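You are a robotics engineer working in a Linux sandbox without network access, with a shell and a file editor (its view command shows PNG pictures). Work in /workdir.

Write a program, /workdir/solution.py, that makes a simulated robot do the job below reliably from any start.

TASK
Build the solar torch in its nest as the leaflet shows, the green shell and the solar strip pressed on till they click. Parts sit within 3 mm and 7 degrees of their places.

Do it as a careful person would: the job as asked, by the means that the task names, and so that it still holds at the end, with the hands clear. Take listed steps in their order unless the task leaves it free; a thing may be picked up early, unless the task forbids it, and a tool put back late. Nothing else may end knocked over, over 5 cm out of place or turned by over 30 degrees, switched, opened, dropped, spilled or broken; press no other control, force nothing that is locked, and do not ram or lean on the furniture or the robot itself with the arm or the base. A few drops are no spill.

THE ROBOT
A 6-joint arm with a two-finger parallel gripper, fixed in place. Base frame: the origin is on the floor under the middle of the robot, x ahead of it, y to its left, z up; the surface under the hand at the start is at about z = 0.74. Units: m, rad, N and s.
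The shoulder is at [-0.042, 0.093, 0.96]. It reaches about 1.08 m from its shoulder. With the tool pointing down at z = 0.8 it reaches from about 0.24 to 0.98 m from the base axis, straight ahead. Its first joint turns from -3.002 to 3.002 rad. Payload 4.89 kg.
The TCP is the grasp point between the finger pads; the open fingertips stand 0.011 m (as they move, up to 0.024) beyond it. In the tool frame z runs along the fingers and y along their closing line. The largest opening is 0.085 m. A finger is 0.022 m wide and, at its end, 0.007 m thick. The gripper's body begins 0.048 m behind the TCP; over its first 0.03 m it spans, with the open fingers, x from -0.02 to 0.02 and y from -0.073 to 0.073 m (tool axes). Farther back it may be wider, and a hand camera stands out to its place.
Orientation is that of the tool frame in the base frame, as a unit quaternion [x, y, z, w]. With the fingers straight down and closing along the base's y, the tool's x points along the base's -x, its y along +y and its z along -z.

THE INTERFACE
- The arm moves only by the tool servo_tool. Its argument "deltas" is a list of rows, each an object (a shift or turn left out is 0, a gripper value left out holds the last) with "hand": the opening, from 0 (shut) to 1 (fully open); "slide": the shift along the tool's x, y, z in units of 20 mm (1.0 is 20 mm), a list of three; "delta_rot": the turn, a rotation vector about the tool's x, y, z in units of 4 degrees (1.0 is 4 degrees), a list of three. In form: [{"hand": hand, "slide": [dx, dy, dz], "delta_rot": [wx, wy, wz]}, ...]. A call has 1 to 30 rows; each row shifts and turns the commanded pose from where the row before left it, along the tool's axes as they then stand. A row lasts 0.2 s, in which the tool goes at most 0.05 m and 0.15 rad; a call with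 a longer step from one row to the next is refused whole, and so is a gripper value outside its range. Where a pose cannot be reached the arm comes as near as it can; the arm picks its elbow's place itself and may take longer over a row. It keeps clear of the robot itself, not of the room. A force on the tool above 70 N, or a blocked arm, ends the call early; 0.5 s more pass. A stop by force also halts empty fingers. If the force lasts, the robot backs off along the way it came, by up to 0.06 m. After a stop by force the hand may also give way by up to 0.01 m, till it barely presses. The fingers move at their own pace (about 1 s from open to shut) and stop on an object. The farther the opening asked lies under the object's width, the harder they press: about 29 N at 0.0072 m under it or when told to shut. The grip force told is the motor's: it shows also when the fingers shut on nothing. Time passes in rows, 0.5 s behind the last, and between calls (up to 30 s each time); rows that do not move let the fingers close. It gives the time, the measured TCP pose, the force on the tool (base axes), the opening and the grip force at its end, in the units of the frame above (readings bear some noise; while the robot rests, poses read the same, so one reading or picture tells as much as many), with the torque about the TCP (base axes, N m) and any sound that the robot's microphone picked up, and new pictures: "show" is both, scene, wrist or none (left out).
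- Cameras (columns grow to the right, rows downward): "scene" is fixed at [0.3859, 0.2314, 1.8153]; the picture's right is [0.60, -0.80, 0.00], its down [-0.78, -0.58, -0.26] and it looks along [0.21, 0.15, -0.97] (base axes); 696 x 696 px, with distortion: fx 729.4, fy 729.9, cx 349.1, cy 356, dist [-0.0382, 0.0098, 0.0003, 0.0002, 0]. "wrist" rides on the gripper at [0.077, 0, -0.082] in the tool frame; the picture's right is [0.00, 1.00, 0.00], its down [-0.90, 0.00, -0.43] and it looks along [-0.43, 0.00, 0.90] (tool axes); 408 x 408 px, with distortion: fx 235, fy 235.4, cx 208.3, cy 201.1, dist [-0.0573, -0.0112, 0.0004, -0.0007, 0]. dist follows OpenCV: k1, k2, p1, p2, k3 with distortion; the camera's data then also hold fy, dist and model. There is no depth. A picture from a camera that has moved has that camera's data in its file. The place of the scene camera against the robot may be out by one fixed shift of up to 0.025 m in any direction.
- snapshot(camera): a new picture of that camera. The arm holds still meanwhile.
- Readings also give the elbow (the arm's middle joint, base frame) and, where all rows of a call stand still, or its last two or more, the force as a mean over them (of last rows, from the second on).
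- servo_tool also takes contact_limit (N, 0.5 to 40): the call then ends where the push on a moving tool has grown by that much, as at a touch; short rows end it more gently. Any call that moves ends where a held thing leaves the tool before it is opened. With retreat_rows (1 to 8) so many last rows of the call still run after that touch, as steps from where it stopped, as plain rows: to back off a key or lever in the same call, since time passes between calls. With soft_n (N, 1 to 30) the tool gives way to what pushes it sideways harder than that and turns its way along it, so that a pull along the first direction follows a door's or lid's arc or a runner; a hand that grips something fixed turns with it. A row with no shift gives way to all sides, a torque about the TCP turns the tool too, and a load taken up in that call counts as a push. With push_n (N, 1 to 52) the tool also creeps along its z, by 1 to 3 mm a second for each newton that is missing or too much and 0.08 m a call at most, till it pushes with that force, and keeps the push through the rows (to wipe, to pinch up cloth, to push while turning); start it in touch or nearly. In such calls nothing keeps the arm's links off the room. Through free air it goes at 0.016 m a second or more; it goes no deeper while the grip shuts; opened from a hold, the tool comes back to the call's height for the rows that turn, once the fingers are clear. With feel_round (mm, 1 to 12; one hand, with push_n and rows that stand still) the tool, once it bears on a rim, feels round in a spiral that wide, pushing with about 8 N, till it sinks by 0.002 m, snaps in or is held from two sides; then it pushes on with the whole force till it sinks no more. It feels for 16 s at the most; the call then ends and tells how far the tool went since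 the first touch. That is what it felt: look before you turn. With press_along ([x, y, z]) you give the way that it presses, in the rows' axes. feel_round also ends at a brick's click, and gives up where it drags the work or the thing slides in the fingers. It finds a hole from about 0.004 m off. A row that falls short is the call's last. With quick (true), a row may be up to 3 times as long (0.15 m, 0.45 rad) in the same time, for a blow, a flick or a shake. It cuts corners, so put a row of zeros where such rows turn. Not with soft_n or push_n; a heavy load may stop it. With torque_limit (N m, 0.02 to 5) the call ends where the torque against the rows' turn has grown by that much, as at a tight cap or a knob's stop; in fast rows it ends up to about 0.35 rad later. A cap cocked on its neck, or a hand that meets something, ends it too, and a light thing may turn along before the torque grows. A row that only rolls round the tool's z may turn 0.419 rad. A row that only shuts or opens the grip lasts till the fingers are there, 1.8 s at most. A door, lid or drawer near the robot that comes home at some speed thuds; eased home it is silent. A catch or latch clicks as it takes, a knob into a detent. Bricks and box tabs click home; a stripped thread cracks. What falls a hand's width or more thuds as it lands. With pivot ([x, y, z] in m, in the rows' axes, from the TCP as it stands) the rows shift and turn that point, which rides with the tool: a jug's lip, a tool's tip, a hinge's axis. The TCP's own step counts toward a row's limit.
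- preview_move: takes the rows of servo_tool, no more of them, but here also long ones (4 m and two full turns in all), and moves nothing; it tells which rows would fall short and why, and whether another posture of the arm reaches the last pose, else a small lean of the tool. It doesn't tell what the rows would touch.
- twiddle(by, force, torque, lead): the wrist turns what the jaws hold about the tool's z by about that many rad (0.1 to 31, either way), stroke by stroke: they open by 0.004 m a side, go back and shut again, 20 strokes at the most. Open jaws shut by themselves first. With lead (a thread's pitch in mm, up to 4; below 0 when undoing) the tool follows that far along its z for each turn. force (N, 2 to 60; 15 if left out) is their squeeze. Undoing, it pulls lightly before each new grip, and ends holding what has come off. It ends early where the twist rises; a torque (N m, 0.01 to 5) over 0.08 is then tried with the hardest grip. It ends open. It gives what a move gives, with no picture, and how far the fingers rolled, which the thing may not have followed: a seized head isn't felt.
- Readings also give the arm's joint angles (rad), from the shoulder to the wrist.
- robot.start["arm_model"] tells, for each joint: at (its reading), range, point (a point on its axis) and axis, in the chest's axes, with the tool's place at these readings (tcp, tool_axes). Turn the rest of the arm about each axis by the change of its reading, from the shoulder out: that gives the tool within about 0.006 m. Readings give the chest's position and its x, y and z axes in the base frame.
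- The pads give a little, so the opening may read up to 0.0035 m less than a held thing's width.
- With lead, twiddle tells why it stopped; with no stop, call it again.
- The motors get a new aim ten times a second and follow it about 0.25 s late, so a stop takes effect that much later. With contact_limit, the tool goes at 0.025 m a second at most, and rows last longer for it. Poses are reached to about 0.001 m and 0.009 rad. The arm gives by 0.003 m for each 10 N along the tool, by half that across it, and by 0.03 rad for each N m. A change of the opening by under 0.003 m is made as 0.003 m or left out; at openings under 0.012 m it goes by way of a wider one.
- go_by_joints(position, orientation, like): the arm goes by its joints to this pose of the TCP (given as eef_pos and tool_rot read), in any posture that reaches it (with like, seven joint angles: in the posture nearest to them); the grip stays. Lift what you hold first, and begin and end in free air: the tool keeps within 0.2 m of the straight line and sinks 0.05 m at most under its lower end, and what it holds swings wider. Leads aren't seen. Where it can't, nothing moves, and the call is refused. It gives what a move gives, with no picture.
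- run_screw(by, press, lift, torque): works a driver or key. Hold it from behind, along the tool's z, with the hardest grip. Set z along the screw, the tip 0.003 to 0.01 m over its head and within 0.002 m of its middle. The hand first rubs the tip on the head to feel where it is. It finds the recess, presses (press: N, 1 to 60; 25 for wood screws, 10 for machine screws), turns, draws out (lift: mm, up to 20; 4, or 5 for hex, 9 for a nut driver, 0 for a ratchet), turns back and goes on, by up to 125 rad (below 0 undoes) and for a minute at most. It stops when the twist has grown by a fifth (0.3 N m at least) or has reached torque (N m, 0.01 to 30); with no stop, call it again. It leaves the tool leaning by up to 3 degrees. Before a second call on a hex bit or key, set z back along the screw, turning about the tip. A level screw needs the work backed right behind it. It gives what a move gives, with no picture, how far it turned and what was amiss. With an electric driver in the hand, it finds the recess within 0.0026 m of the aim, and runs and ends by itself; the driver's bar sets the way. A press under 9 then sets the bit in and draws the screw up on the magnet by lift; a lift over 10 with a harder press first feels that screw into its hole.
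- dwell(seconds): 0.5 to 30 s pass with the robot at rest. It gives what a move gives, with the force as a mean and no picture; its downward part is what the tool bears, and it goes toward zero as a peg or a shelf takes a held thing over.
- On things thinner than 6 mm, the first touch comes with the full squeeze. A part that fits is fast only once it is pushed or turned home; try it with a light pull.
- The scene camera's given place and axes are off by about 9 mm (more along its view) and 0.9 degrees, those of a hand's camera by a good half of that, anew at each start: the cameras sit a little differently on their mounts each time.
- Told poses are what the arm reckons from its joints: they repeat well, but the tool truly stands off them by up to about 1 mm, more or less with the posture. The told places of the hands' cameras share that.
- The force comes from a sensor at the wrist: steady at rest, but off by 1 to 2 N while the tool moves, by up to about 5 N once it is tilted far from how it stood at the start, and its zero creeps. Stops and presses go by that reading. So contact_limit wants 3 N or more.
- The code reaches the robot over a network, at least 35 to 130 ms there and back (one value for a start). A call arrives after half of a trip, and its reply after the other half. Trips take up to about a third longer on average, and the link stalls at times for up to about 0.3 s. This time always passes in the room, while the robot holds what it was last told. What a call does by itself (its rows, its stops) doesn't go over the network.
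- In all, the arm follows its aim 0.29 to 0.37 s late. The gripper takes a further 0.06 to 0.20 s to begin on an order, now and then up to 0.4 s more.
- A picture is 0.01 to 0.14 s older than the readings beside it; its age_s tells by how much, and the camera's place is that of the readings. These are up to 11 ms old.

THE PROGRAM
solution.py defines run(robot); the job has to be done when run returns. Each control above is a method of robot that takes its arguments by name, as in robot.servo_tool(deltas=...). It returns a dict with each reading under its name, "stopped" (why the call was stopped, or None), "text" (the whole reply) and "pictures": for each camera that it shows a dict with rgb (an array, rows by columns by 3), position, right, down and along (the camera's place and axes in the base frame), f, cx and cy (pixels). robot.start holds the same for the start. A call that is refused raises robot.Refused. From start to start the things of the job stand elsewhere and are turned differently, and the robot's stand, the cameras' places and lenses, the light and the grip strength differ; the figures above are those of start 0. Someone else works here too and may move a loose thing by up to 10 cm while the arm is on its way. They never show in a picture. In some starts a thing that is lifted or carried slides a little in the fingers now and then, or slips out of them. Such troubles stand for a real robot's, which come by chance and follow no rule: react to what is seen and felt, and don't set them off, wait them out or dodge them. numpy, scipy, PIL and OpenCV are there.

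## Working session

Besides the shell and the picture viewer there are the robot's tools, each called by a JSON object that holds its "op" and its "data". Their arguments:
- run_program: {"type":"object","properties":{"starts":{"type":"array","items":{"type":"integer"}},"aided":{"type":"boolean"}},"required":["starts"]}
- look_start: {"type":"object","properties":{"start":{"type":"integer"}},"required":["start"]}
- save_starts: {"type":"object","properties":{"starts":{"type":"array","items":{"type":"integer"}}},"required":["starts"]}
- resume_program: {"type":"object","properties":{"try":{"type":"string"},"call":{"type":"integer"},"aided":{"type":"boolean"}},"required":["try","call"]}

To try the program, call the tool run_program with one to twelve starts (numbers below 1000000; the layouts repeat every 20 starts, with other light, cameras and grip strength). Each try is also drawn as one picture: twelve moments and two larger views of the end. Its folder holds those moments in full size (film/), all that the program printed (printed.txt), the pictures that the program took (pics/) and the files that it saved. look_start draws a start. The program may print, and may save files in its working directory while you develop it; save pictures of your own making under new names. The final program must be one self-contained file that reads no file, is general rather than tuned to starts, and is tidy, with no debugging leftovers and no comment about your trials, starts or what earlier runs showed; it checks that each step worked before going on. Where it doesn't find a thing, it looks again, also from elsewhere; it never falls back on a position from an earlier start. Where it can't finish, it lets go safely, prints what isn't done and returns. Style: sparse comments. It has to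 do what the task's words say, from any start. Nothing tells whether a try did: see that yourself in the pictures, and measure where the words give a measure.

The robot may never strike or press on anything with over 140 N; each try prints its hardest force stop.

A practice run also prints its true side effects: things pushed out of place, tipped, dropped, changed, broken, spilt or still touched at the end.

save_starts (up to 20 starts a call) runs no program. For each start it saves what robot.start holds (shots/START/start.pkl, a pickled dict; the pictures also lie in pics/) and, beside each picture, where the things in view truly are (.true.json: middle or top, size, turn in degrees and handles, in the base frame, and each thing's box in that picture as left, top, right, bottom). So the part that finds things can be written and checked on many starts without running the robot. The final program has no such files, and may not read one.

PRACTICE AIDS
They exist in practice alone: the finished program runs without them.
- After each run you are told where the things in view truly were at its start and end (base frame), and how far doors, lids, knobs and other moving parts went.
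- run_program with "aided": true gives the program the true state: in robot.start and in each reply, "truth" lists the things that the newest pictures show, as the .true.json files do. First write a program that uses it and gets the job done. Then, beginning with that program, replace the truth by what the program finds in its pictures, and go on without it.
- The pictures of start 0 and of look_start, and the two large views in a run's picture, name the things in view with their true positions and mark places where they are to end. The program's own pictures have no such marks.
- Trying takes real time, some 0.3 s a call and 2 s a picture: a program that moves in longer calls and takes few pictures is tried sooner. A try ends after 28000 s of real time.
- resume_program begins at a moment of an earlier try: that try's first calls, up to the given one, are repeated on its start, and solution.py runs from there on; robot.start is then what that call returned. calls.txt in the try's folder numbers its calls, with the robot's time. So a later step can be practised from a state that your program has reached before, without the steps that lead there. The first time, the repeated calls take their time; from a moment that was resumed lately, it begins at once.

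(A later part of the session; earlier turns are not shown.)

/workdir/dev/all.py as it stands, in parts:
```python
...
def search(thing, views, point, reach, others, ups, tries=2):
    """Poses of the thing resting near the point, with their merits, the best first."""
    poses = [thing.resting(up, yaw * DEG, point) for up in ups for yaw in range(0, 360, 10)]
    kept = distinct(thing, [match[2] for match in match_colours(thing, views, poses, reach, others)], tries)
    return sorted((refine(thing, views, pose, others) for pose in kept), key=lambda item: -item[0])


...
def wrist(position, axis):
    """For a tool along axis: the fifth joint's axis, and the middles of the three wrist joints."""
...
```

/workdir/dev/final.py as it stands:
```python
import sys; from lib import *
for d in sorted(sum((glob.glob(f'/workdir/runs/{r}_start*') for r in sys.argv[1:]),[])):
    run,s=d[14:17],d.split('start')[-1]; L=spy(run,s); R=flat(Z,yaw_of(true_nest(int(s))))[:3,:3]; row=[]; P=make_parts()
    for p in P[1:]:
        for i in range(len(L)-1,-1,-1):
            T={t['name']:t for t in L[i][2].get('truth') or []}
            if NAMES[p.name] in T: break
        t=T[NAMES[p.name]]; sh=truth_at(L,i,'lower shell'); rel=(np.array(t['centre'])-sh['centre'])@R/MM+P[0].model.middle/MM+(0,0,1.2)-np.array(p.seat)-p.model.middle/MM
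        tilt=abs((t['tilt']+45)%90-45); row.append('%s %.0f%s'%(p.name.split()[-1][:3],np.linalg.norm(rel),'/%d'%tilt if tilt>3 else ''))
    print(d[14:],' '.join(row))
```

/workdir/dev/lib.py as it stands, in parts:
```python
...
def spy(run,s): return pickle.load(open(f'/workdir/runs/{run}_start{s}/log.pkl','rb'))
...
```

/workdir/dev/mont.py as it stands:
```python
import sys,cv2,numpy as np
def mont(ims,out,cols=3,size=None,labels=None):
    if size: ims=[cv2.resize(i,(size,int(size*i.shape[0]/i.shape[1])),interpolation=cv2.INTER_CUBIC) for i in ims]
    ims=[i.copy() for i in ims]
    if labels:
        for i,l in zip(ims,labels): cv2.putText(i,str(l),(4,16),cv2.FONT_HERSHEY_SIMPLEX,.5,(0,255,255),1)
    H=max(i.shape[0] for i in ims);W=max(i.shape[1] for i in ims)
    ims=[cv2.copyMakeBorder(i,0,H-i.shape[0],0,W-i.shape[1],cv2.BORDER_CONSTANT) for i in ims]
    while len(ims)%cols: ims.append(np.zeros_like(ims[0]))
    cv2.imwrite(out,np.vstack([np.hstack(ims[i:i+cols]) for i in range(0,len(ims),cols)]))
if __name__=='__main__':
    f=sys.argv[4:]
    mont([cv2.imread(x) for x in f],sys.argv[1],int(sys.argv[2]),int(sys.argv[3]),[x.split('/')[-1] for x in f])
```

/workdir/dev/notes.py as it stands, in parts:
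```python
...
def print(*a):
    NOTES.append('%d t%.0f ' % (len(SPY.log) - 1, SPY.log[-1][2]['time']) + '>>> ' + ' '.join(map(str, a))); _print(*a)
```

```bash
cd /workdir; cat src/e_arm.py; cat src/g_job.py
```

```text
# ---------------------------------------------------------------- arm

SHOULDER = np.array([0.06, 0.0, 0.96])
DOWN = frame(turn=np.pi * Y)
BACK_OFF = frame(-0.1 * Z)
OPEN = 0.085


class Trouble(Exception):
    """Something went amiss that another attempt may mend."""


class Failure(Exception):
    """The job can't be finished."""


def raised(pose, height):
    return moved(pose, height * Z)


def bearing(point):
    return np.arctan2(point[1] - SHOULDER[1], point[0] - SHOULDER[0])


def pointing(position, heading, tilt=0.0):
    """The tool looking down and along the heading; a tilt swings the fingers back under the camera."""
    return flat(position, heading) @ DOWN @ frame(turn=tilt * Y)


def wrist(position, axis):
    """For a tool along axis: the fifth joint's axis, and the middles of the three wrist joints."""
    last = position - 0.242 * axis
    x, y, _ = last - SHOULDER
    swing = np.arctan2(y, x) - np.arcsin(min(0.1333 / np.hypot(x, y), 1))
    across = np.array([-np.sin(swing), np.cos(swing), 0])
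    ahead = unit(np.cross(axis, across))
    return ahead, np.array([last - 0.0997 * ahead - 0.1333 * across, last - 0.0997 * ahead, last])


def roll_of(pose):
    ahead = wrist(pose[:3, 3], pose[:3, 2])[0]
    return np.arctan2(pose[:3, 1] @ ahead, -pose[:3, 0] @ ahead)


def reachable(pose):
    """Whether the pose is in reach, with the last joint short of its stop and the wrist far from its singularity."""
    first, second, _ = wrist(pose[:3, 3], pose[:3, 2])[1]
    return (0.25 < np.linalg.norm(first - SHOULDER) < 0.802 and abs(roll_of(pose)) < 2.98
            and abs(unit(second - first) @ pose[:3, 2]) < 0.8)


def lifted(pose, height):
    """The pose raised to that height, and drawn in where the arm would not reach it there."""
    high, inward = raised(pose, max(height - pose[2, 3], 0)), -flat(Z, bearing(pose[:3, 3]))[:3, 0]
    poses = (moved(high, share * (high[2, 3] - pose[2, 3]) * inward) for share in np.arange(0, 0.7, 0.1))
    return next(filter(reachable, poses), high)


def arm_points(pose, gap):
    ball = 0.075 * unit(np.array(list(product((-1, 0, 1), repeat=3)), float))
    joints = wrist(pose[:3, 3], pose[:3, 2])[1]
    return np.vstack([apply(pose, hand_points(round(gap / MM))), (joints[:, None] + ball).reshape(-1, 3)])


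def between(start, end, share):
    """A pose on the straight way, rolled so that the last joint stays in its range."""
    position = start[:3, 3] + share * (end[:3, 3] - start[:3, 3])
    axis = unit(start[:3, 2] + share * (end[:3, 2] - start[:3, 2]))
    roll = roll_of(start) + share * (roll_of(end) - roll_of(start))
    ahead = wrist(position, axis)[0]
    return from_axes(position, np.sin(roll) * ahead + np.cos(roll) * np.cross(ahead, axis), axis)


def way(start, goals, step):
    """Poses through the goals, each within one row of the one before."""
    poses = []
    for goal in goals:
        marks = [between(start, goal, i / 8) for i in range(9)]
        count = int(8 * max(max(shift / step, turn / 0.12) for shift, turn in map(apart, marks, marks[1:]))) + 1
        poses += [between(start, goal, (i + 1) / count) for i in range(count)]
        start = goal
    return poses


class Arm:
    """Absolute moves on top of the relative rows; a Kalman filter follows the commanded pose."""

    NOISE = np.diag([0.0004 ** 2] * 3 + [0.003 ** 2] * 3)

    def __init__(self, robot):
        self.robot, self.sounds = robot, []
        self.read(robot.start)
        self.aim, self.doubt = self.pose, self.NOISE
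        self.mount = inv(self.pose) @ camera_pose(robot.start["pictures"]["wrist"])

    def read(self, reply):
        self.reply = reply
        self.pose = frame(reply["eef_pos"], Rotation.from_quat(reply["tool_rot"]).as_rotvec())
        self.gap = reply["finger_gap"]
        self.sounds += [str(reply["heard"])] if reply.get("heard") else []

    def view(self):
        return View(self.reply["pictures"]["wrist"], self.pose, self.gap, self.mount)

    def follow(self, start, pushing):
        """Updates the commanded pose from the reading after a call."""
        error = np.r_[self.pose[:3, 3] - self.aim[:3, 3], turn_of(self.pose @ inv(self.aim))]
        lever = np.eye(6)
        lever[:3, 3:] = np.cross(np.eye(3), self.aim[:3, 3] - start[:3, 3]).T
        self.doubt = lever @ self.doubt @ lever.T + 0.01 * self.NOISE
        spread = np.linalg.inv(self.doubt + self.NOISE)
        if self.reply["stopped"] or pushing or error @ spread @ error > 30:
            self.aim, self.doubt = self.pose, 4 * self.NOISE
        else:
            gain = self.doubt @ spread
            self.doubt = self.doubt - gain @ self.doubt
            self.aim = moved(self.aim, *np.split(gain @ error, 2))

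    def go(self, *goals, gap=None, step=0.04, rest=0, show=False, **options):
        """Moves through the goals; False if the move was stopped."""
        poses = way(self.aim, goals, step) + [goals[-1] if goals else self.aim] * rest
        while poses:
            start, rows = self.aim, []
            for pose in poses[:30]:
                delta = inv(self.aim) @ pose
                rows.append({"slide": (delta[:3, 3] / 0.02).tolist(), "delta_rot": (turn_of(delta) / (4 * DEG)).tolist()})
                self.aim = pose
            if gap is not None:
                rows[0]["hand"] = float(np.clip(gap / OPEN, 0, 1))
            poses = poses[30:]
            try:
                self.read(self.robot.servo_tool(deltas=rows, show="wrist" if show and not poses else "none", **options))
            except self.robot.Refused as refusal:
                self.aim = start
                raise Trouble(refusal)
            self.follow(start, "push_n" in options)
            if any(word in str(self.reply["stopped"]) for word in ("passed its limit", "blocked")):
                raise Failure("the arm ran into something")
            if self.reply["stopped"]:
                return False
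        return True

    def push(self, force, *goals, **options):
        """Pushes along the fingers with that force, where it stands or on the way through the goals."""
        self.go(*goals, step=0.004, rest=0 if goals else 7, push_n=force, **options)

    def hand(self, gap):
        self.read(self.robot.servo_tool(deltas=[{"hand": float(np.clip(gap / OPEN, 0, 1))}]))


# ---------------------------------------------------------------- the job

@dataclass
class Grip:
    """The tool's pose on a part that lies at pose, with the part's width and the opening to come with."""

    tool: np.ndarray
    pose: np.ndarray
    width: float
    opening: float

    def at(self, pose):
        return pose @ inv(self.pose) @ self.tool

    def suits(self, gap):
        return 0.5 * self.width < gap < self.width + 6 * MM


class Job(Bench):
    def __init__(self, robot):
        super().__init__(robot)
        self.lower, *_, self.switch, self.cup, self.lens, self.green, self.strip = self.parts
        self.pressed = self.green, self.strip
        self.done, self.trail, self.grip, self.lean, self.bumps, self.astray = [], [], None, 0, 0, False

    def seat(self, part):
        if part is self.lower:
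            return self.nest.pose @ frame(PARTING * Z)
        return (self.green if part is self.strip else self.lower).pose @ frame(np.array(part.seat) * MM)

    def seated(self, part):
        """Whether the part lies in its place; for those that are pressed on, whether it is ready for that."""
        seat = self.seat(part)
        off = inv(seat) @ part.like(part.pose, seat)
        shift = apply(off, part.model.middle) - part.model.middle
        shift[2] -= np.clip(shift[2], -2.3 * MM * (part is self.strip), 1 * MM)
        note("off seat", part, shift / MM, turn_of(off) / DEG)
        if part in self.pressed:
            return np.linalg.norm(shift * (1, 0.5, 1)) < 2.5 * MM and np.linalg.norm(turn_of(off) * (0.4, 1, 1)) < 4 * DEG
        # The lens would tip a cup further that rides on a rib.
        tilt = 3 if part is self.cup and self.lens not in self.done else 6
        return np.linalg.norm(shift) < 2.2 * MM and np.linalg.norm(turn_of(off)) < tilt * DEG

    def near_seat(self, part, pose=None):
        pose = part.pose if pose is None else pose
        if pose is None:
            return False
        shift, turn = apart(part.like(pose, self.seat(part)), self.seat(part))
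        return shift < 6 * MM and turn < 12 * DEG

    def in_nest(self, point):
        return (np.abs(apply(inv(self.nest.pose), point)[:2]) < (0.112, 0.05)).all()

    def on_rack(self, thing):
        return (np.abs(apply(inv(self.rack.pose), thing.middle)[:2]) < (0.125, 0.035)).all()

    def on_furniture(self, point):
        return any(t.model.distance(apply(inv(t.pose), [(*point[:2], self.top + 0.004)])) < 0 for t in (self.nest, self.rack))

    # ---- looking

    def follow_torch(self, views):
        """The torch shifts a little in the nest, and rocks between two flats."""
        closed = self.green in self.done
        shell, seat, found = self.green if closed else self.lower, self.seat(self.lower), []
        for y, roll in product((-0.8, 0.8), [self.lean] if closed else (-2.5, 2.5)):
            pose = seat @ frame(y * MM * Y, roll * DEG * X)
            found.append(fit(shell.model, views, pose, self.others(shell, self.lower), (0.5, 0.5, 0.3),
                             (0.02 if closed else 2, 0.1, 0.3), (3, 2, 1.5, 1.5), seat[:3, :3])[::-1])
        quality, pose = best(found)
        note("torch", [f[0] for f in found], (inv(seat) @ pose)[:3, 3] / MM, turn_of(inv(seat) @ pose) / DEG)
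        if quality > 0.4:
            shell.pose = self.lower.pose = pose

    def study(self, part, turn=0):
        """Two close pictures of the part; the lens in the torch shows best from the head's side."""
        point, side = part.middle, 1 if roll_of(self.arm.aim) < 0 else -1
        if part is self.lens and self.in_nest(point):
            turn = 0.3 * turn + (yaw_of(self.nest.pose) - bearing(point)) / DEG % 360 - 180
        views = [v for change in (45, -45) for v in self.look(point, turn + side * change, 0.14 + 0.7 * part.model.radius)]
        note("state", "inspect", part)
        self.take_in(part, views)
        return views

    def take_in(self, part, views):
        point = part.middle
        if np.linalg.norm(point - self.rack.middle) < 0.13:
            before = self.rack.pose
            pose, quality = fit(self.rack.model, views, before, self.others(self.rack), (2, 2, 0.05), (0.02, 0.02, 0.5))
            for thing in [p for p in self.others(self.nest) if quality > 0.4 and self.on_rack(p)]:
                thing.pose = pose @ inv(before) @ thing.pose
        if self.in_nest(point) and self.near_seat(self.lower) and (self.green in self.done or not self.near_seat(self.green)):
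            self.follow_torch(views)

    def at_seat(self, part, views):
        seat = part.pose if part is self.lower and self.near_seat(part) else self.seat(part)
        return [polish(part, views, seat @ frame(x * MM * X), self.others(part), hops=0) for x in (-1, 0, 1)]

    def locate(self, part, views):
        """The part's pose near where it was last known; None if it isn't there."""
        others, ground, seat = self.others(part), np.r_[part.middle[:2], self.top], self.seat(part)
        found = self.at_seat(part, views) if self.in_nest(ground) and part is not self.strip else []
        enough = 0.8 if self.astray else 0.5 if part is self.switch else 0.58

        def add(items):
            found.extend(item for item in items if part is self.lower or possible(part, item[1], others, self.top))

        if best(found)[0] < enough and part.foot[2] > self.top + 0.004:
            pose = seat if self.near_seat(part) and part is not self.lower else part.pose
            starts = [slide(part, views, pose, others)[2]] + [pose] * (part is not self.strip)
            add(polish(part, views, start, others) for start in starts)
        if best(found)[0] < enough and np.linalg.norm((part.middle - seat[:3, 3])[:2]) < 0.03 and part.model.radius < 0.04:
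            centre, tilts = frame(part.model.middle), product((0, 5, -5), (0, 20, -20), range(-36, 37, 12))
            tipped = [seat @ centre @ frame((x * MM, 0, 2 * MM), (a * DEG, b * DEG, 0)) @ inv(centre) for x, a, b in tilts]
            add(shortlist(part, views, tipped, others, self.top))
        if best(found)[0] < enough:
            poses = [item[1] for item in search(part, views, ground, 0.05, others, part.ups, 5)]
            add(polish(part, views, pose, others, True) for pose in poses[:3] if not self.on_furniture(apply(pose, part.model.middle)))
        if best(found)[0] < enough and min(t.model.distance(apply(inv(t.pose), [ground]), 0.1) for t in others) < 0.06:
            add(shortlist(part, views, rummage(part, views, ground, 0.045, others), others, self.top))
        note("locate", part, [f[0] for f in found])
        merit, pose = best(found)
        cluttered = self.in_nest(ground) and not self.near_seat(part, pose)
        return settle(part, views, found, others) if merit > (0.56 if cluttered else 0.48) else None

    def guesses(self, part, known, seen, refuted):
        """Where to look for a part: at the known places, round about them, all over the bench, and in its seat."""
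        yield from known
        if seen:
            yield self.find(part, seen, refuted)
        yield self.find(part, self.panorama(), refuted)
        yield self.seat(part)

    def inspect(self, part):
        """Fixes the part's pose from close by; failing that, looks elsewhere and from other sides."""
        known, refuted = [part.pose, *self.trail], []
        for turn in (0, 25, -25, 70, -70):
            seen = []
            for part.pose in (pose for pose in self.guesses(part, known, seen, refuted) if pose is not None):
                views = self.study(part, turn)
                pose = self.locate(part, views) if views else None
                if pose is not None:
                    part.pose, self.astray, self.trail = pose, False, []
                    note("truth", part)
                    return views
                note(">>> not there", part)
                refuted.append(part.foot)
                seen += views
        part.pose = None
        raise Failure(f"the {part.name} was not found")

    # ---- choosing grips

    def fits(self, part, tool, width):
        """The widest opening with which the hand can come down to that pose, or None."""
        if not (reachable(tool) and reachable(raised(tool, 0.11)) and tool[2, 2] < -0.4 and abs(tool[2, 1]) < 0.4):
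            return None
        others = self.others(part, self.lower) if self.near_seat(part) else self.others(part)
        margin = max(1, 2 * self.bumps - 1) * MM
        for opening in (width + 14 * MM, width + 9 * MM, width + 5 * MM):
            stages = (0, width), (0, opening), (0.02, opening)
            clear = all(self.clearance(raised(tool, h), gap, others, -0.5 * MM - margin) > margin for h, gap in stages)
< truncated lines 313-346 >
...as that backs away."""
        foot, back = np.r_[tool[:2, 3], self.top], -unit(tool[:3, 2] * (1, 1, 0))
        return self.free(tool @ BACK_OFF, OPEN) and all(self.room(part, foot + k * part.model.radius * back) > 0.04 for k in (1, 1.6, 2.2))

    def any_grips(self, part):
        """Grips from any side, the steep and deep ones first; a skew one turns a part that is free to follow."""
        skews = (0, 15, -15, 30, -30) if part.foot[2] < self.top + 0.004 else (0,)
        ways = product((0, 15, -15, 30, -30, 38, -38, 45, -45), skews, ((9, 0), (5, 0), (2, 0), (2, 4), (2, 9)))
        ways = sorted(ways, key=lambda w: abs(w[0]) / 30 + abs(w[1]) / 10 - w[2][0] / 5 + w[2][1] / 8)
        for (tilt, skew, (depth, aside)), (middle, axis, width), same, sign in product(ways, part.holds, part.looks_like(part.pose), (1, -1)):
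            y = frame(turn=skew * DEG * Z)[:3, :3] @ same[:3, :3] @ axis * sign
            if abs(y[2]) > 0.4 or (aside and abs(tilt) < 30):
                continue
            width = width * MM + abs(np.sin(skew * DEG)) * part.model.radius
            tool = from_axes(apply(same, np.array(middle) * MM), y, unit(y * y[2] - Z)) @ frame(turn=tilt * DEG * Y)
            tool = tool @ frame((aside * MM * np.sign(tool[2, 0]), 0, depth * MM - tip(width)))
            points = apply(inv(tool) @ same, part.model.skin(3 * MM))
            opening = gripper(round(width / MM) + 4).distance(points) > 0 and self.fits(part, tool, width)
            if opening and gripper(round(opening / MM)).distance(points) > 0:
                yield Grip(tool, same, width, opening)

    def detour(self, part):
        """A grip, and a pose to set the part down in from which it can be taken better; or None."""
        spot, grips = self.free_spot(part), list(self.any_grips(part))
        # Set down leaning, a squat part topples onto its base; a long one is stood on its end for that.
        leaning = [part.ups[0] + 0.55 * side for side in (X, -X, Y, -Y) if part.model.high[2] < part.model.radius]
        leaning = [0.3 * Z + X, 0.3 * Z - X] if part.model.radius > 0.04 else leaning
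        ups = [part.ups[0], *leaning, *(up for up in part.ups[1:] if unit(np.array(up)) @ part.pose[2, :3] < 0.9)]
        rests = [[part.resting(up, yaw * DEG, spot) for yaw in range(0, 360, 15)] for up in ups]
        if part.name in RACK_PLACES:
            rests.insert(0, part.looks_like(self.racked(part), True))
        for poses, grip in product(rests, grips):
            steep = [pose for pose in poses if grip.at(pose)[2, 2] < (-0.4 if part.on_end(pose) else -0.62)]
            for pose in sorted(steep, key=lambda p: abs(roll_of(grip.at(p)) - roll_of(grip.tool))):
                if self.fits(part, grip.at(pose), grip.width) and (not part.on_end(pose) or self.can_topple(part, grip.at(pose))):
                    return grip, pose
        return None

    # ---- handling

    def check_hold(self):
        if not self.grip.suits(self.arm.gap):
            raise Trouble("it left the fingers")

    def descend(self, *tools, limit=5):
        """Goes gently down through the poses or to a touch; gives the height left."""
        self.arm.go(*tools, step=0.004, contact_limit=limit)
        return self.arm.pose[2, 3] - tools[-1][2, 3]

    def pick(self, part, grip, views):
        self.travel(raised(grip.tool, 0.035), grip.opening, rest=1, show=True)
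        view, others = self.arm.view(), self.others(part)
        note("state", "hover", part)
        before = min(fit(part.model, [v], grip.pose, others, (1, 1, 0.1), (0.1, 0.1, 1))[1] for v in views)
        now = fit(part.model, [view], grip.pose, others, (1, 1, 0.1), (0.1, 0.1, 1))
        note("hover", part, before, now[1], (inv(grip.pose) @ now[0])[:3, 3] / MM)
        if now[1] < 0.45 * before and not hidden_by(view, others)(part.middle[None])[0]:
            raise Trouble("it has been moved")
        if self.descend(grip.tool, limit=6) > 2.5 * MM:
            self.bumps += 1
            raise Trouble("something is in the fingers' way")
        slip = (inv(grip.tool) @ self.arm.pose)[:3, 3] * (1, 0, 1)
        self.arm.hand(0)
        if not grip.suits(self.arm.gap):
            self.arm.hand(grip.opening)
            raise Trouble("the fingers did not close on it")
        self.grip, self.held, self.in_hand, part.pose = grip, part, frame(-slip) @ inv(grip.tool) @ grip.pose, None
        note("gripped", part, self.arm.gap / MM, slip / MM, grip.opening / MM)
        self.move(raised(self.arm.aim, 0.025), step=0.013)
        self.check_hold()

    def look_in_hand(self):
        """Follows a slide of the held part, from the newest picture."""
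        view, found = self.arm.view(), []
        note("state", "hand", self.held)
        model, pinch = self.held.model, view.tool @ frame((tip(view.gap) - 0.005) * Z)
        centre = view.tool @ self.in_hand @ frame(model.middle)
        for drop, swing in product((0, 3, 6, 9), (0, 3, -3, 6, -6, 10, -10)):
            pose = raised(pinch @ frame(turn=swing * DEG * Y) @ inv(pinch) @ view.tool @ self.in_hand, -drop * MM)
            pose, quality = fit(model, [view], pose, [], (0.08, 0.03, 2), (0.03, 1, 0.03), axes=view.tool[:3, :3])
            shift, turn = apart(pose @ frame(model.middle), centre)
            found.append((quality - 0.022 * (shift / MM + turn / DEG), inv(view.tool) @ pose))
        note("in hand", self.held, found[0][0], best(found)[0])
        merit, pose = best(found)
        if merit > 0.25:
            note("slid", (pose - self.in_hand)[:3, 3] / MM, turn_of(pose @ inv(self.in_hand)) / DEG)
            self.in_hand = pose

    def put(self, pose, way_in):
        """Lowers the held part to the pose, feeling about where it catches."""
        part, lead = self.held, way_in.lead * MM
        self.travel(raised(pose, lead + 0.014) @ inv(self.in_hand), rest=1, show=True)
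        spots = [(0, 0), (-1.3, 0), (1.3, 0), (0, 1.3), (0, -1.3)]
        if part is self.lens:
            spots = [(x, 0) for x in (0, -0.6, 0.6, -1.2, 1.2)]
        for x, y in spots:
            def tool(height, ahead=0.0):
                shift = apply(flat(height * Z, yaw_of(pose)), ((x + ahead) * MM, y * MM, 0))
                return moved(pose, shift) @ inv(self.in_hand)

            self.check_hold()
            self.look_in_hand()
            note("truth", part)
            lowest = max(pose[2, 3] + way_in.floor * MM - apply(tool(0), tip(self.arm.gap) * Z)[2], -2.5 * MM)
            self.move(tool(max(lead, lowest) + 4 * MM), step=0.01)
            bend = [tool(lowest + h * MM, a * way_in.ahead) for h, a in ((6.5, 0), (5, 1), (1, 1)) if way_in.ahead]
            height = lowest + self.descend(*bend, tool(lowest), limit=8 if part is self.lower else 5)
            enough = max(way_in.slack * MM, lowest + 1.2 * MM)
            note("down", part, (x, y), height / MM, lowest / MM, (inv(tool(0)) @ self.arm.pose)[:3, 3] / MM, bool(self.arm.reply["stopped"]))
            if enough < height < lead + 3 * MM and way_in.feel:
                self.arm.push(6, feel_round=way_in.feel)
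                height = self.arm.pose[2, 3] - tool(0)[2, 3]
                note(">>> felt", part, height / MM, (inv(tool(0)) @ self.arm.pose)[:3, 3] / MM, self.arm.reply["stopped"])
                self.move(raised(self.arm.aim, max(lowest - height, 0)), rest=2)
            self.check_hold()
            if height < enough:
                return self.release(pose)
            self.move(raised(self.arm.aim, max(lead - height, 0) + 0.014), step=0.01, rest=2, show=True)
        raise Trouble("it does not go in")

    def release(self, pose):
        part, self.held = self.held, None
        part.pose = pose
        self.arm.hand(OPEN if part.on_end(pose) else max(self.grip.width, self.arm.gap, 4 * MM) + 9 * MM)
        if part.on_end(pose):
            self.move(self.arm.aim @ BACK_OFF, step=0.01)
        self.move(raised(self.arm.aim, 0.02), step=0.01)

    def drag(self, part):
        """Draws a part that the fingers can't get round into the open, with the shut fingertips on its top."""
        others, skin = self.others(part), apply(raised(part.pose, 2 * MM), part.model.skin(5 * MM))
        shares = (0, 0.7, -0.7) if part.model.radius > 0.04 else (0,)
        spots = [part.middle + share * part.model.radius * part.pose[:3, 0] for share in shares]
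        tops = [spot + Z * (1 - part.model.hits(part.pose, spot + Z, [spot], 0.5 * MM)[0][0]) for spot in spots]

        def room(shift):
            return sum(min(t.model.distance(apply(inv(t.pose), skin + shift / k)) for t in others) * k for k in (1, 2, 5))

        shifts = [0.05 * flat(Z, yaw * DEG)[:3, 0] for yaw in range(0, 360, 30)]
        shifts = sorted((shift for shift in shifts if self.on_bench(part.middle + 3 * shift)), key=room, reverse=True)
        for top, shift, tilt, yaw in product(tops, shifts[:4], (0, 15, -15, 30, -30), range(0, 360, 15)):
            tool = pointing(top, yaw * DEG, tilt * DEG) @ frame((np.sign(tilt) * 8 * MM, 0, -tip(0)))
            poses = raised(tool, 0.11), raised(tool, 0.02), tool, moved(tool, shift / 2), moved(tool, shift)
            if all(reachable(p) and self.clearance(p, 0, others) > 1.5 * MM for p in poses) and self.open_above(tool, 0):
                self.travel(raised(tool, 0.015), 0.0, rest=3)
                self.descend(raised(tool, -0.005), limit=4)
                note("drag", part, shift / MM, tilt, (self.arm.pose - tool)[:3, 3] / MM)
                self.arm.push(5, moved(self.arm.aim, shift))
                part.pose, self.bumps, self.astray = moved(part.pose, shift), 0, True
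                return self.move(raised(self.arm.aim, 0.02), step=0.01)
        raise Trouble("there is no way to take it")

    def press(self, part):
        """Presses the part on with the shut fingers till it clicks, so that the torch ends on a known flat."""
        keel = apply(inv(self.nest.pose) @ self.lower.pose, (-0.0114, 0, -0.017))
        self.lean = 3 if keel[1] > 0 else -3
        spot = (0, -self.lean * MM, 0.039 if part is self.strip else 0.035)
        tools = [self.nest.pose @ frame(keel, self.lean * DEG * X) @ pointing(spot + tip(0) * Z, flip) for flip in (0, np.pi)]
        tool = min(tools, key=lambda t: abs(roll_of(t) - roll_of(self.arm.aim)) - 9 * reachable(t))
        self.travel(raised(tool, 0.012), 0.0, rest=3)
        left = self.descend(raised(tool, -0.006), limit=4)
        note("touch", left / MM - 6, keel[1] / MM)
        for force in (23, 29, 36):
            if not self.clicked():
                self.arm.push(force)
                note("push", force, (inv(tool) @ self.arm.pose)[:3, 3] / MM, self.arm.sounds)
        self.move(raised(self.arm.aim, 0.02), step=0.01)
        return self.clicked()

    def clicked(self):
        return any(word in sound for sound in self.arm.sounds for word in ("snap", "click"))

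    def let_go(self):
        """Sets down what is still held, and lifts the hand clear."""
        part = self.held
        if part:
            self.arm.hand(0)
            now = self.arm.pose @ self.in_hand
            middle = apply(now, part.model.middle)
            if self.arm.gap > 1.2 * MM:
                spot = self.free_spot(part)
                pose = moved(now, spot - np.r_[middle[:2], apply(now, part.model.points)[:, 2].min()])
                self.travel(raised(pose @ inv(self.in_hand), 0.02))
                self.descend(raised(pose @ inv(self.in_hand), -0.012))
                self.release(pose)
            else:
                self.held, part.pose = None, part.resting(part.ups[0], yaw_of(now), np.r_[middle[:2], self.top])
                # A drop is felt late, so the part may lie anywhere back along its way.
                back = (self.grip.pose - now)[:3, 3] * (1, 1, 0)
                self.trail = [moved(part.pose, d * unit(back)) for d in (0.07, 0.14) if d < np.linalg.norm(back) - 0.03]
                self.trail.append(self.grip.pose)
        self.arm.go(raised(self.arm.aim, 0.03), step=0.015)

    def step(self, part):
        """Brings the part one step nearer to its place; True once it is there."""
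        if part in self.pressed and self.clicked():
            return True
        views = self.inspect(part)
        if self.seated(part):
            if part not in self.pressed or self.press(part):
                return True
            views = self.inspect(part)
        grip = self.direct_grip(part, part.pose)
        if grip:
            self.pick(part, grip, views)
            self.put(self.seat(part), part.way_in)
        elif plan := self.detour(part):
            grip, pose = plan
            note("detour", part, grip.tool[:3, 2], grip.width, pose[2, :3])
            self.pick(part, grip, views)
            self.put(pose, WayIn(10, 4.8 if self.on_furniture(pose[:3, 3]) else 9))
        else:
            self.drag(part)
        return False

    def persist(self, name, action, attempts):
        """Repeats the action till it gives True, and clears the hand after each trouble."""
        troubled = False
        for _ in range(attempts):
            try:
                if troubled:
                    self.let_go()
                troubled = False
                if action():
                    return
            except Trouble as trouble:
                print(f"{name}: {trouble}")
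                troubled = self.astray = True
        raise Failure(f"no success with the {name}")

    def install(self, part):
        self.arm.sounds, self.bumps = [], 0
        self.persist(part.name, lambda: self.step(part), 24)
        self.done.append(part)

    def check_inside(self):
        """Before the torch is closed: a part may have been nudged while a later one went in."""
        views = self.study(self.lower)
        for part in self.parts[1:-3]:
            merit, part.pose = best(self.at_seat(part, views))
            note("check", part, merit)
            if merit < 0.48 or not self.seated(part) or part not in self.done:
                self.done = [other for other in self.done if other is not part]
                self.install(part)
        return True

    def build(self):
        self.persist("survey", self.survey, 3)
        for part in self.parts:
            if part is self.green:
                self.persist("inner parts", self.check_inside, 2)
            if part is self.strip:
                self.persist("torch", lambda: self.study(self.green), 3)
            self.install(part)

    def withdraw(self):
        self.let_go()
        self.rise()
        return True


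def run(robot):
    job = Job(robot)
    for stage in (job.build, lambda: job.persist("retreat", job.withdraw, 3)):
        try:
            stage()
        except Exception as error:
            print(f"Stopped: {error}.")
            note(__import__("traceback").format_exc() if not isinstance(error, Failure) else "")
    left = [part.name for part in job.parts if part not in job.done]
    print("Not fitted: " + ", ".join(left) if left else "The torch is built.")
```

```bash
cd /workdir; cat dev/lib.py; cat dev/spy.py; cat dev/build*.sh; cat runs/032_start134/notes.txt | head -40; ls runs/032_start134 runs/032_start134/pics; cd dev; python final.py 032
```

```text
import sys,pickle,time,glob,json; sys.path.insert(0,'/workdir/dev')
from mont import mont
exec(compile(''.join(open(f).read() for f in sorted(glob.glob('/workdir/src/[a-z]_*.py'))),'/workdir/dev/all.py','exec'))
open('/workdir/dev/all.py','w').write(''.join(open(f).read() for f in sorted(glob.glob('/workdir/src/[a-z]_*.py'))))
np.set_printoptions(precision=2,suppress=True,linewidth=200)
def load(run): return pickle.load(open(glob.glob(f'/workdir/runs/{run}*/log.pkl')[0],'rb'))
MOUNT0=frame((.0769,0,-.0815),(0,np.radians(-25.51),0))@frame(turn=(0,0,np.pi/2))
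FIX0=frame(np.array([1.80,-1.50,10.6])*MM,np.array([-7.3,1.2,-4.4])*MM)
def tool(r): return frame(r['eef_pos'],Rotation.from_quat(r['tool_rot']).as_rotvec())
def mk(r,mount=MOUNT0@FIX0):
    v=View(r['pictures']['wrist'],tool(r),r['finger_gap'],mount); v.rgb=r['pictures']['wrist']['rgb']; return v
def overlay(v,items,scale=2,crop=None,col=(0,0,255)):
    im=cv2.resize((255*(v.rgb[...,::-1]/255.)**.8).astype(np.uint8),None,fx=scale,fy=scale,interpolation=cv2.INTER_CUBIC)
    for m,P in items:
        pts,*_=m.outline((inv(P)@v.pose)[:3,3],2.5/235); px=v.project(apply(inv(v.pose)@P,pts))
        for p in px[v.inside(px)]: cv2.circle(im,tuple(np.round(((p+.5)*scale-.5)*16).astype(int)),12,col,-1,cv2.LINE_AA,4)
    if crop is not None:
        c=(v.project(apply(inv(v.pose),[crop[0]]))[0]*scale).astype(int); r=int(crop[1]*scale)
        im=cv2.getRectSubPix(im,(2*r,2*r),tuple(map(float,c)))
    return im
def pr(P): return '%s %s'%(P[:3,3]*1e3,np.degrees(Rotation.from_matrix(P[:3,:3]).as_euler('xyz')))
TRUTH=pickle.load(open('/workdir/dev/truth.pkl','rb'))
def true_nest(s):
    t=TRUTH[s%20]['round lens']; return flat((*t['centre'][:2],.74),round(t['yaw']/45)*45*DEG)@frame((-.1805,.0396,0))
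def spy(run,s): return pickle.load(open(f'/workdir/runs/{run}_start{s}/log.pkl','rb'))
def told(r):
    c=r['pictures']['wrist']; return inv(tool(r))@from_axes(c['position'],unit(np.array(c['down'])),unit(np.array(c['along'])))
NAMES={'lower shell':'lower shell','pin block':'charging pin block','battery':'torch battery','circuit board':'circuit board','switch':'switch block','lamp cup':'lamp cup','lens':'round lens','green shell':'upper shell','solar strip':'solar strip','leaflet':'leaflet'}
def note(*a): pass
def states(run,s): return pickle.load(open(f'/workdir/runs/{run}_start{s}/states.pkl','rb'))
def job_at(L,st):
    class R: start=dict(L[st['at']][2])
    R.start['pictures']=dict(wrist=L[0][2]['pictures']['wrist'],scene=None)
    j=Job(R); j.arm.mount=st['mount']; j.top=st['top']; j.bounds=st['bounds']; j.in_hand=st['in_hand']
    j.walls.model=corner(j.bounds[0][0]/MM,j.bounds[1][1]/MM)
    for t in [j.nest,j.rack,j.leaflet,j.walls,*j.parts]: t.pose=st['poses'][t.name]
    j.by={p.name:p for p in j.parts}; j.done=[j.by[n] for n in st['done']]
    return j
def pics(L,st,n=2):
    out=[i for i in range(st['at'],-1,-1) if (L[i][2].get('pictures') or {}).get('wrist')][:n][::-1]
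    return [mk(L[i][2],st['mount']) for i in out]
def truth_at(L,i,name):
    for k in range(i,-1,-1):
        for t in L[k][2].get('truth') or []:
            if t['name']==NAMES.get(name,name): return t


import pickle as _pickle, traceback as _traceback
_run = run
class _Spy:
    def __init__(self, robot):
        self._r = robot; self.Refused = robot.Refused; self.log = []
        self.start = self._keep('start', {}, robot.start)
    def _keep(self, name, kw, reply):
        r = dict(reply)
        if r.get('pictures'): r['pictures'] = {k: v for k, v in r['pictures'].items() if k == 'wrist'}
        self.log.append((name, kw, r))
        out = dict(reply); out.pop('truth', None); return out
    def __getattr__(self, name):
        def call(**kw): return self._keep(name, kw, getattr(self._r, name)(**kw))
        return call
def run(robot):
    global SPY
    SPY = _Spy(robot)
    try: _run(SPY)
    except Exception: print(_traceback.format_exc())
    finally:
        _pickle.dump(SPY.log, open('log.pkl', 'wb')); _pickle.dump(STATES, open('states.pkl', 'wb')); open('notes.txt', 'w').write('\n'.join(NOTES) + '\n')
#!/bin/bash
cd /workdir; cat src/[a-z]_*.py dev/notes.py dev/spy.py > solution.py; python3 -m py_compile solution.py && python3 -m pyflakes solution.py 2>/dev/null | head
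#!/bin/bash
cd /workdir; cat src/[a-z]_*.py | grep -vE '^\s*note\(' > solution.py; python3 -m py_compile solution.py && python3 -m pyflakes solution.py; grep -n 'note(' solution.py; wc -l solution.py
#!/bin/bash
cd /workdir; dev/build.sh; cat dev/inject.py >> solution.py; echo "POOL, COUNT = $1, $2" >> solution.py; python3 -m py_compile solution.py
#!/bin/bash
cd /workdir; dev/build.sh; cat dev/resume.py >> solution.py; echo "FROM = '$1', $2" >> solution.py
1 t5 nest -1
2 t10 nest -1
4 t18 nest -1
6 t28 nest -1
7 t35 nest -1
8 t39 nest -1
10 t47 nest -1
12 t57 nest -1
12 t57 >>> survey: the nest was not found
13 t58 >>> Stopped: 'wrist'.
13 t58 Traceback (most recent call last):
  File "solution.py", line 1684, in run
    stage()
    ~~~~~^^
  File "solution.py", line 1666, in build
    self.persist("survey", self.survey, 3)
    ~~~~~~~~~~~~^^^^^^^^^^^^^^^^^^^^^^^^^^
  File "solution.py", line 1642, in persist
    if action():
       ~~~~~~^^
  File "solution.py", line 1203, in survey
    self.arm.mount = find_mount(self.arm.view())
                                ~~~~~~~~~~~~~^^
  File "solution.py", line 993, in view
    return View(self.reply["pictures"]["wrist"], self.pose, self.gap, self.mount)
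                ~~~~~~~~~~~~~~~~~~~~~~^^^^^^^^^
KeyError: 'wrist'

14 t59 >>> Not fitted: lower shell, pin block, battery, circuit board, switch, lamp cup, lens, green shell, solar strip
runs/032_start134:
calls.txt
film
film.png
log.pkl
notes.txt
pics
printed.txt
solution.py
states.pkl

runs/032_start134/pics:
000_scene.json
000_scene.png
000_wrist.json
000_wrist.png
001_wrist.json
001_wrist.png
003_wrist.json
003_wrist.png
006_wrist.json
006_wrist.png
009_wrist.json
009_wrist.png
010_wrist.json
010_wrist.png
012_wrist.json
012_wrist.png
015_wrist.json
015_wrist.png
018_wrist.json
018_wrist.png
032_start124 blo 1 bat 1 boa 1 swi 2 cup 1 len 2 she 1 str 2
032_start125 blo 1 bat 1 boa 1 swi 1 cup 1 len 1 she 1 str 2
032_start126 blo 1 bat 0 boa 1 swi 2 cup 1 len 1 she 1 str 2
032_start127 blo 1 bat 1 boa 2 swi 1 cup 1 len 2 she 1 str 3
032_start128 blo 1 bat 0 boa 1 swi 1 cup 1 len 1 she 1 str 2
032_start129 blo 1 bat 1 boa 1 swi 2 cup 1 len 2 she 0 str 2
032_start130 blo 2 bat 1 boa 2 swi 2 cup 1 len 1 she 1 str 2
032_start131 blo 1 bat 1 boa 2 swi 1 cup 2 len 1 she 1 str 2
032_start132 blo 2 bat 1 boa 2 swi 1 cup 1 len 1 she 1 str 2
032_start133 blo 1 bat 0 boa 0 swi 1 cup 0 len 1 she 1 str 2
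032_start134 blo 498 bat 637 boa 603 swi 241 cup 367 len 289 she 190 str 533
032_start135 blo 1 bat 0 boa 0 swi 77 cup 187 len 109 she 340 str 353
```

```bash
cd /workdir/dev; cat > t134.py <<'E'
from lib import *
L=spy('032',134)
ims=[cv2.resize(cv2.imread('/workdir/runs/032_start134/pics/000_scene.png'),(408,408))]
for n,kw,r in L:
    if (r.get('pictures') or {}).get('wrist'):
        ims.append(r['pictures']['wrist']['rgb'][...,::-1].copy()); print(r['eef_pos'])
ims=ims[:10]
cv2.imwrite('/tmp/m.png',np.vstack([np.hstack(ims[:5]),np.hstack(ims[5:10])]))
E
python t134.py
```

```text
[0.0358, 0.5195, 1.0875]
[0.1753, 0.4477, 1.0706]
[0.3229, 0.5337, 1.0698]
[0.0889, 0.5948, 1.0705]
[0.2903, 0.6515, 1.0703]
[0.1952, 0.5247, 1.0703]
[0.2465, 0.5536, 1.0699]
[0.1647, 0.5757, 1.0695]
[0.235, 0.5947, 1.0696]
```

View /tmp/m.png

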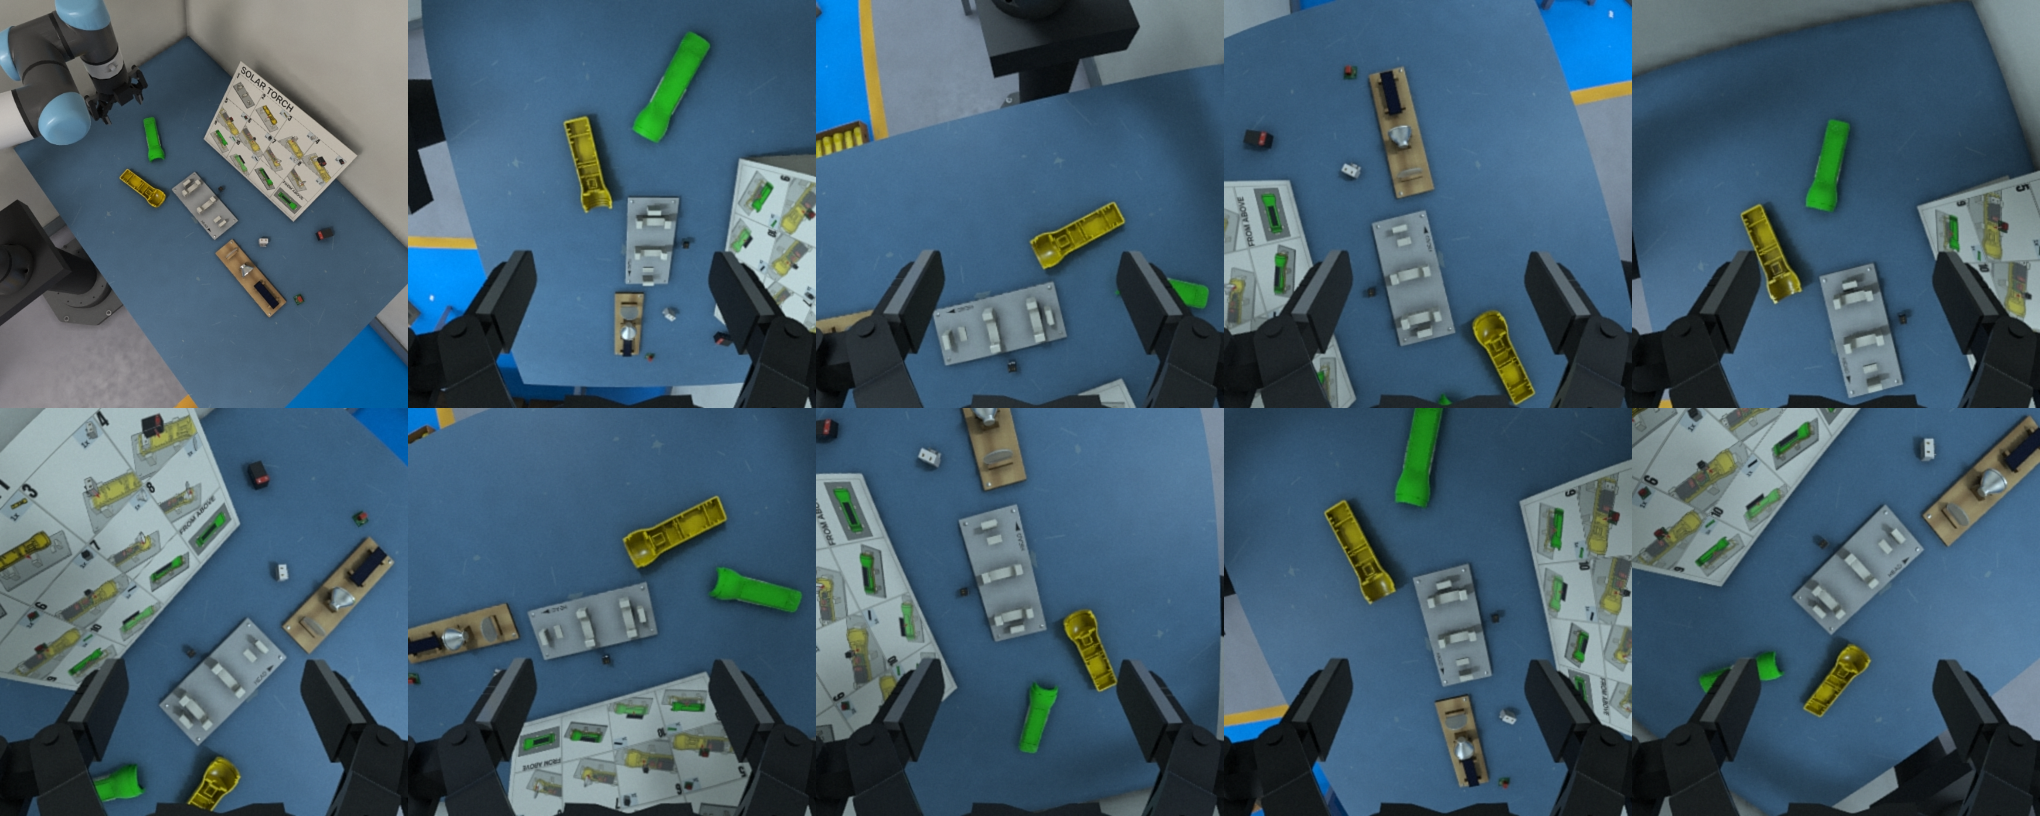

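```bash
cd /workdir/dev; cat > t_cast.py <<'E'
from lib import *
import re
seen={}
for f in sorted(glob.glob('/workdir/runs/*/pics/000_wrist.png'))+sorted(glob.glob('/workdir/shots/*/pics/*wrist.png')):
    m=re.search(r'start(\d+)/',f) or re.search(r'shots/(\d+)/',f)
    seen.setdefault(int(m.group(1)),f)
mix = np.array([[1 / 3, 1 / 3, 1 / 3], [1, -1, 0], [0.5, 0.5, -1]], np.float32)
out=[]
for s,f in sorted(seen.items()):
    rgb=cv2.imread(f)[...,::-1].astype(np.float32)
    t=cv2.GaussianBlur(rgb,(0,0),.7)@mix.T; lv=t[...,:1]+10; t=np.dstack([np.log(lv),t[...,1:]/lv])
    p=t[:250].reshape(-1,3); p=p[(p[:,2]<-.08)&(p[:,2]>-.8)]
    H,xe,ye=np.histogram2d(p[:,1],p[:,2],bins=[np.arange(-.7,.2,.02),np.arange(-.8,0,.02)]); H=cv2.GaussianBlur(H,(0,0),1.5)
    i,j=np.unravel_index(H.argmax(),H.shape); c=np.array([xe[i],ye[j]])+.01
    q=p[(np.abs(p[:,1:]-c)<.08).all(1)]; u=np.median(q,0)
    out.append((s,*u,len(q)/250/408))
out=np.array(out); np.save('cast.npy',out)
print(len(out)); print(out.mean(0),out.std(0),out.min(0),out.max(0))
d=np.abs(out[:,2:4]-(-.22,-.29)).max(1)
print(out[np.argsort(-d)[:14]])
E
python t_cast.py
```

```text
128
[69.67  4.67 -0.25 -0.34  0.64] [39.45  0.12  0.03  0.04  0.17] [ 0.    4.03 -0.34 -0.46  0.16] [135.     4.89  -0.03  -0.09   0.88]
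[[ 41.     4.27  -0.03  -0.09   0.16]
 [ 66.     4.8   -0.06  -0.12   0.47]
 [134.     4.66  -0.34  -0.46   0.72]
 [130.     4.8   -0.28  -0.42   0.61]
 [ 99.     4.87  -0.3   -0.41   0.54]
 [107.     4.6   -0.29  -0.4    0.75]
 [ 85.     4.54  -0.27  -0.4    0.35]
 [120.     4.53  -0.28  -0.4    0.79]
 [ 51.     4.62  -0.27  -0.4    0.77]
 [ 43.     4.63  -0.3   -0.4    0.74]
 [ 79.     4.7   -0.27  -0.4    0.72]
 [ 24.     4.63  -0.28  -0.39   0.72]
 [ 53.     4.65  -0.27  -0.39   0.67]
 [ 28.     4.77  -0.27  -0.39   0.7 ]]
```

```bash
cd /workdir; grep -n -E '>>>|find|locate switch|Stopped|inject|drop' runs/032_start135/notes.txt | cut -c1-170 | tail -70; cat runs/032_start135/printed.txt | tail; tail -12 runs/032_start135/calls.txt | cut -c1-260; grep -n "def corner" -A12 src/b_shapes.py src/c_things.py
```

```text
111:143 t577 locate switch [0.001 0. 0.]
112:143 t577 >>> not there switch
113:143 t577 find switch [-0.09 0.114 0.11] err [-12.32 261.17 -11.83] yaw -84 tilt 90/180
114:145 t615 locate switch [0.251 0.239 0.211 0.207]
115:145 t615 >>> not there switch
116:152 t672 find switch [-0.01 -0.01 0.038 0.016 -0.01] err [-422.06 55.16 -12.78] yaw -161 tilt 90/180
117:154 t690 locate switch []
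118:154 t690 >>> not there switch
120:156 t728 locate switch [0.00 0.00 0.00 0.00 0.00 -0.06 -0.06 -0.06 -0.06 0.041 0.036 0.032]
121:156 t728 >>> not there switch
123:158 t766 locate switch [0.00 0.00 0.00 -0.06 -0.06 -0.06 -0.06]
124:158 t766 >>> not there switch
126:160 t802 locate switch [0.00 0.00 0.00 0.397 0.391 0.309 0.303]
127:160 t802 >>> not there switch
128:162 t839 locate switch []
129:162 t839 >>> not there switch
130:164 t876 locate switch [0.002 0.001 0.001]
131:164 t876 >>> not there switch
132:164 t876 find switch [-0.16 0. 0.] err [-290.31 165.87 -11.82] yaw 107 tilt 90/180
133:166 t913 locate switch [0.00 0.00 0.00]
134:166 t913 >>> not there switch
135:173 t940 find switch [0.04 -0.00 0.049 -0.28 0.091 0.05 -0.25 0.031] err [-220.06 40.25 -12.79] yaw -163 tilt 90/180
136:175 t963 locate switch []
137:175 t963 >>> not there switch
139:177 t1000 locate switch [0.00 0.00 0.00 0.00 0.00 -0.06 -0.06 -0.06 -0.06 -0.05 -0.05 -0.05]
140:177 t1000 >>> not there switch
142:179 t1037 locate switch [0.00 0.00 0.00 -0.06 -0.06 -0.06 -0.06 0.439 0.414 0.409 0.409]
143:179 t1037 >>> not there switch
145:181 t1074 locate switch [0.00 0.00 0.00 0.347 0.347 0.345 0.345]
146:181 t1074 >>> not there switch
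147:183 t1111 locate switch []
148:183 t1111 >>> not there switch
149:185 t1148 locate switch [0.001 0.]
150:185 t1148 >>> not there switch
151:185 t1148 find switch [-0.36 -0. 0.] err [-376.99 181.80 -8.12] yaw 131 tilt 180/180
152:187 t1186 locate switch [0.356 0.322 0.328]
153:187 t1186 >>> not there switch
154:195 t1216 find switch [0.001 -0.28 0.027 0.025] err [44.71 385.47 -12.77] yaw -72 tilt 90/180
155:197 t1232 locate switch [-0.03 -0.03 -0.03 -0.03]
156:197 t1232 >>> not there switch
158:199 t1270 locate switch [0.00 0.00 0.00 0.00 0.00 -0.06 -0.06 -0.06 -0.06]
159:199 t1270 >>> not there switch
161:201 t1309 locate switch [0.00 0.00 0.00 -0.05 -0.05 -0.05 -0.05 0.157]
162:201 t1309 >>> not there switch
164:203 t1346 locate switch [0.00 0.00 0.00 0.269 0.266 0.264 0.262]
165:203 t1346 >>> not there switch
166:205 t1385 locate switch []
167:205 t1385 >>> not there switch
168:207 t1424 locate switch [0.001 0.001 0.]
169:207 t1424 >>> not there switch
170:207 t1424 find switch [0. 0.] err [258.72 -299.83 -12.77] yaw -65 tilt 90/180
171:209 t1464 locate switch [0.00 0.00 0.00]
172:209 t1464 >>> not there switch
173:216 t1491 find switch [-0.51 -0.00 -0.32 -0.29 -0.40] err [58.23 359.05 -11.83] yaw -70 tilt 90/180
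174:218 t1511 locate switch []
175:218 t1511 >>> not there switch
177:220 t1548 locate switch [0.00 0.00 0.00 0.00 -0.06 -0.06 -0.06 -0.06]
178:220 t1548 >>> not there switch
180:222 t1586 locate switch [0.00 0.00 0.00 -0.06 -0.06 -0.06 -0.06 0.499 0.466 0.464 0.453]
181:222 t1586 >>> not there switch
183:224 t1624 locate switch [0.00 0.00 0.00 0.475 0.445 0.44 0.423]
184:224 t1624 >>> not there switch
185:226 t1661 locate switch []
186:226 t1661 >>> not there switch
187:228 t1697 locate switch [0.00 0. 0.00]
188:228 t1697 >>> not there switch
189:228 t1697 find switch [0. -0.] err [-399.17 30.05 -12.77] yaw 79 tilt 90/180
190:230 t1740 >>> Stopped: the arm ran into something.
192:231 t1743 >>> Stopped: the arm ran into something.
194:231 t1743 >>> Not fitted: switch, lamp cup, lens, green shell, solar strip
lower shell: INJECT lower shell left the tool
battery: INJECT battery left the tool
circuit board: INJECT circuit board left the tool
switch: INJECT switch left the tool
Stopped: the arm ran into something.
Stopped: the arm ran into something.
Not fitted: switch, lamp cup, lens, green shell, solar strip
220 1548.5 s servo_tool
221 1581.8 s servo_tool
222 1586.5 s servo_tool
223 1618.7 s servo_tool
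224 1624.0 s servo_tool
225 1656.3 s servo_tool
226 1660.9 s servo_tool
227 1692.8 s servo_tool
228 1697.3 s servo_tool
229 1733.0 s servo_tool
230 1739.8 s servo_tool
231 1742.8 s servo_tool
src/b_shapes.py:220:def corner(left, back):
src/b_shapes.py-221-    return Model([(box(left - 900, left, -900, 900, 0, 900), ANY, BLANK), (box(-900, 900, back, back + 900, 0, 900), ANY, BLANK)])
src/b_shapes.py-222-
src/b_shapes.py-223-
src/b_shapes.py-224-def tip(gap):
src/b_shapes.py-225-    """How far the fingertips stand beyond the TCP."""
src/b_shapes.py-226-    return np.interp(gap / MM, [0, 9, 17, 30, 42, 51, 68.5, 85.3], [24.1, 24.5, 24.4, 23.5, 22.3, 20.9, 17, 11]) * MM
src/b_shapes.py-227-
src/b_shapes.py-228-
src/b_shapes.py-229-def pad(gap, side):
src/b_shapes.py-230-    end, inner = tip(gap) / MM, gap / MM / 2
src/b_shapes.py-231-    outline = [(s * x, end - z) for s in (1, -1) for x, z in ((8, 0), (11, 3), (11, 37.5))]
src/b_shapes.py-232-    return prism(1, outline, side * inner, side * (inner + 6.65))
```

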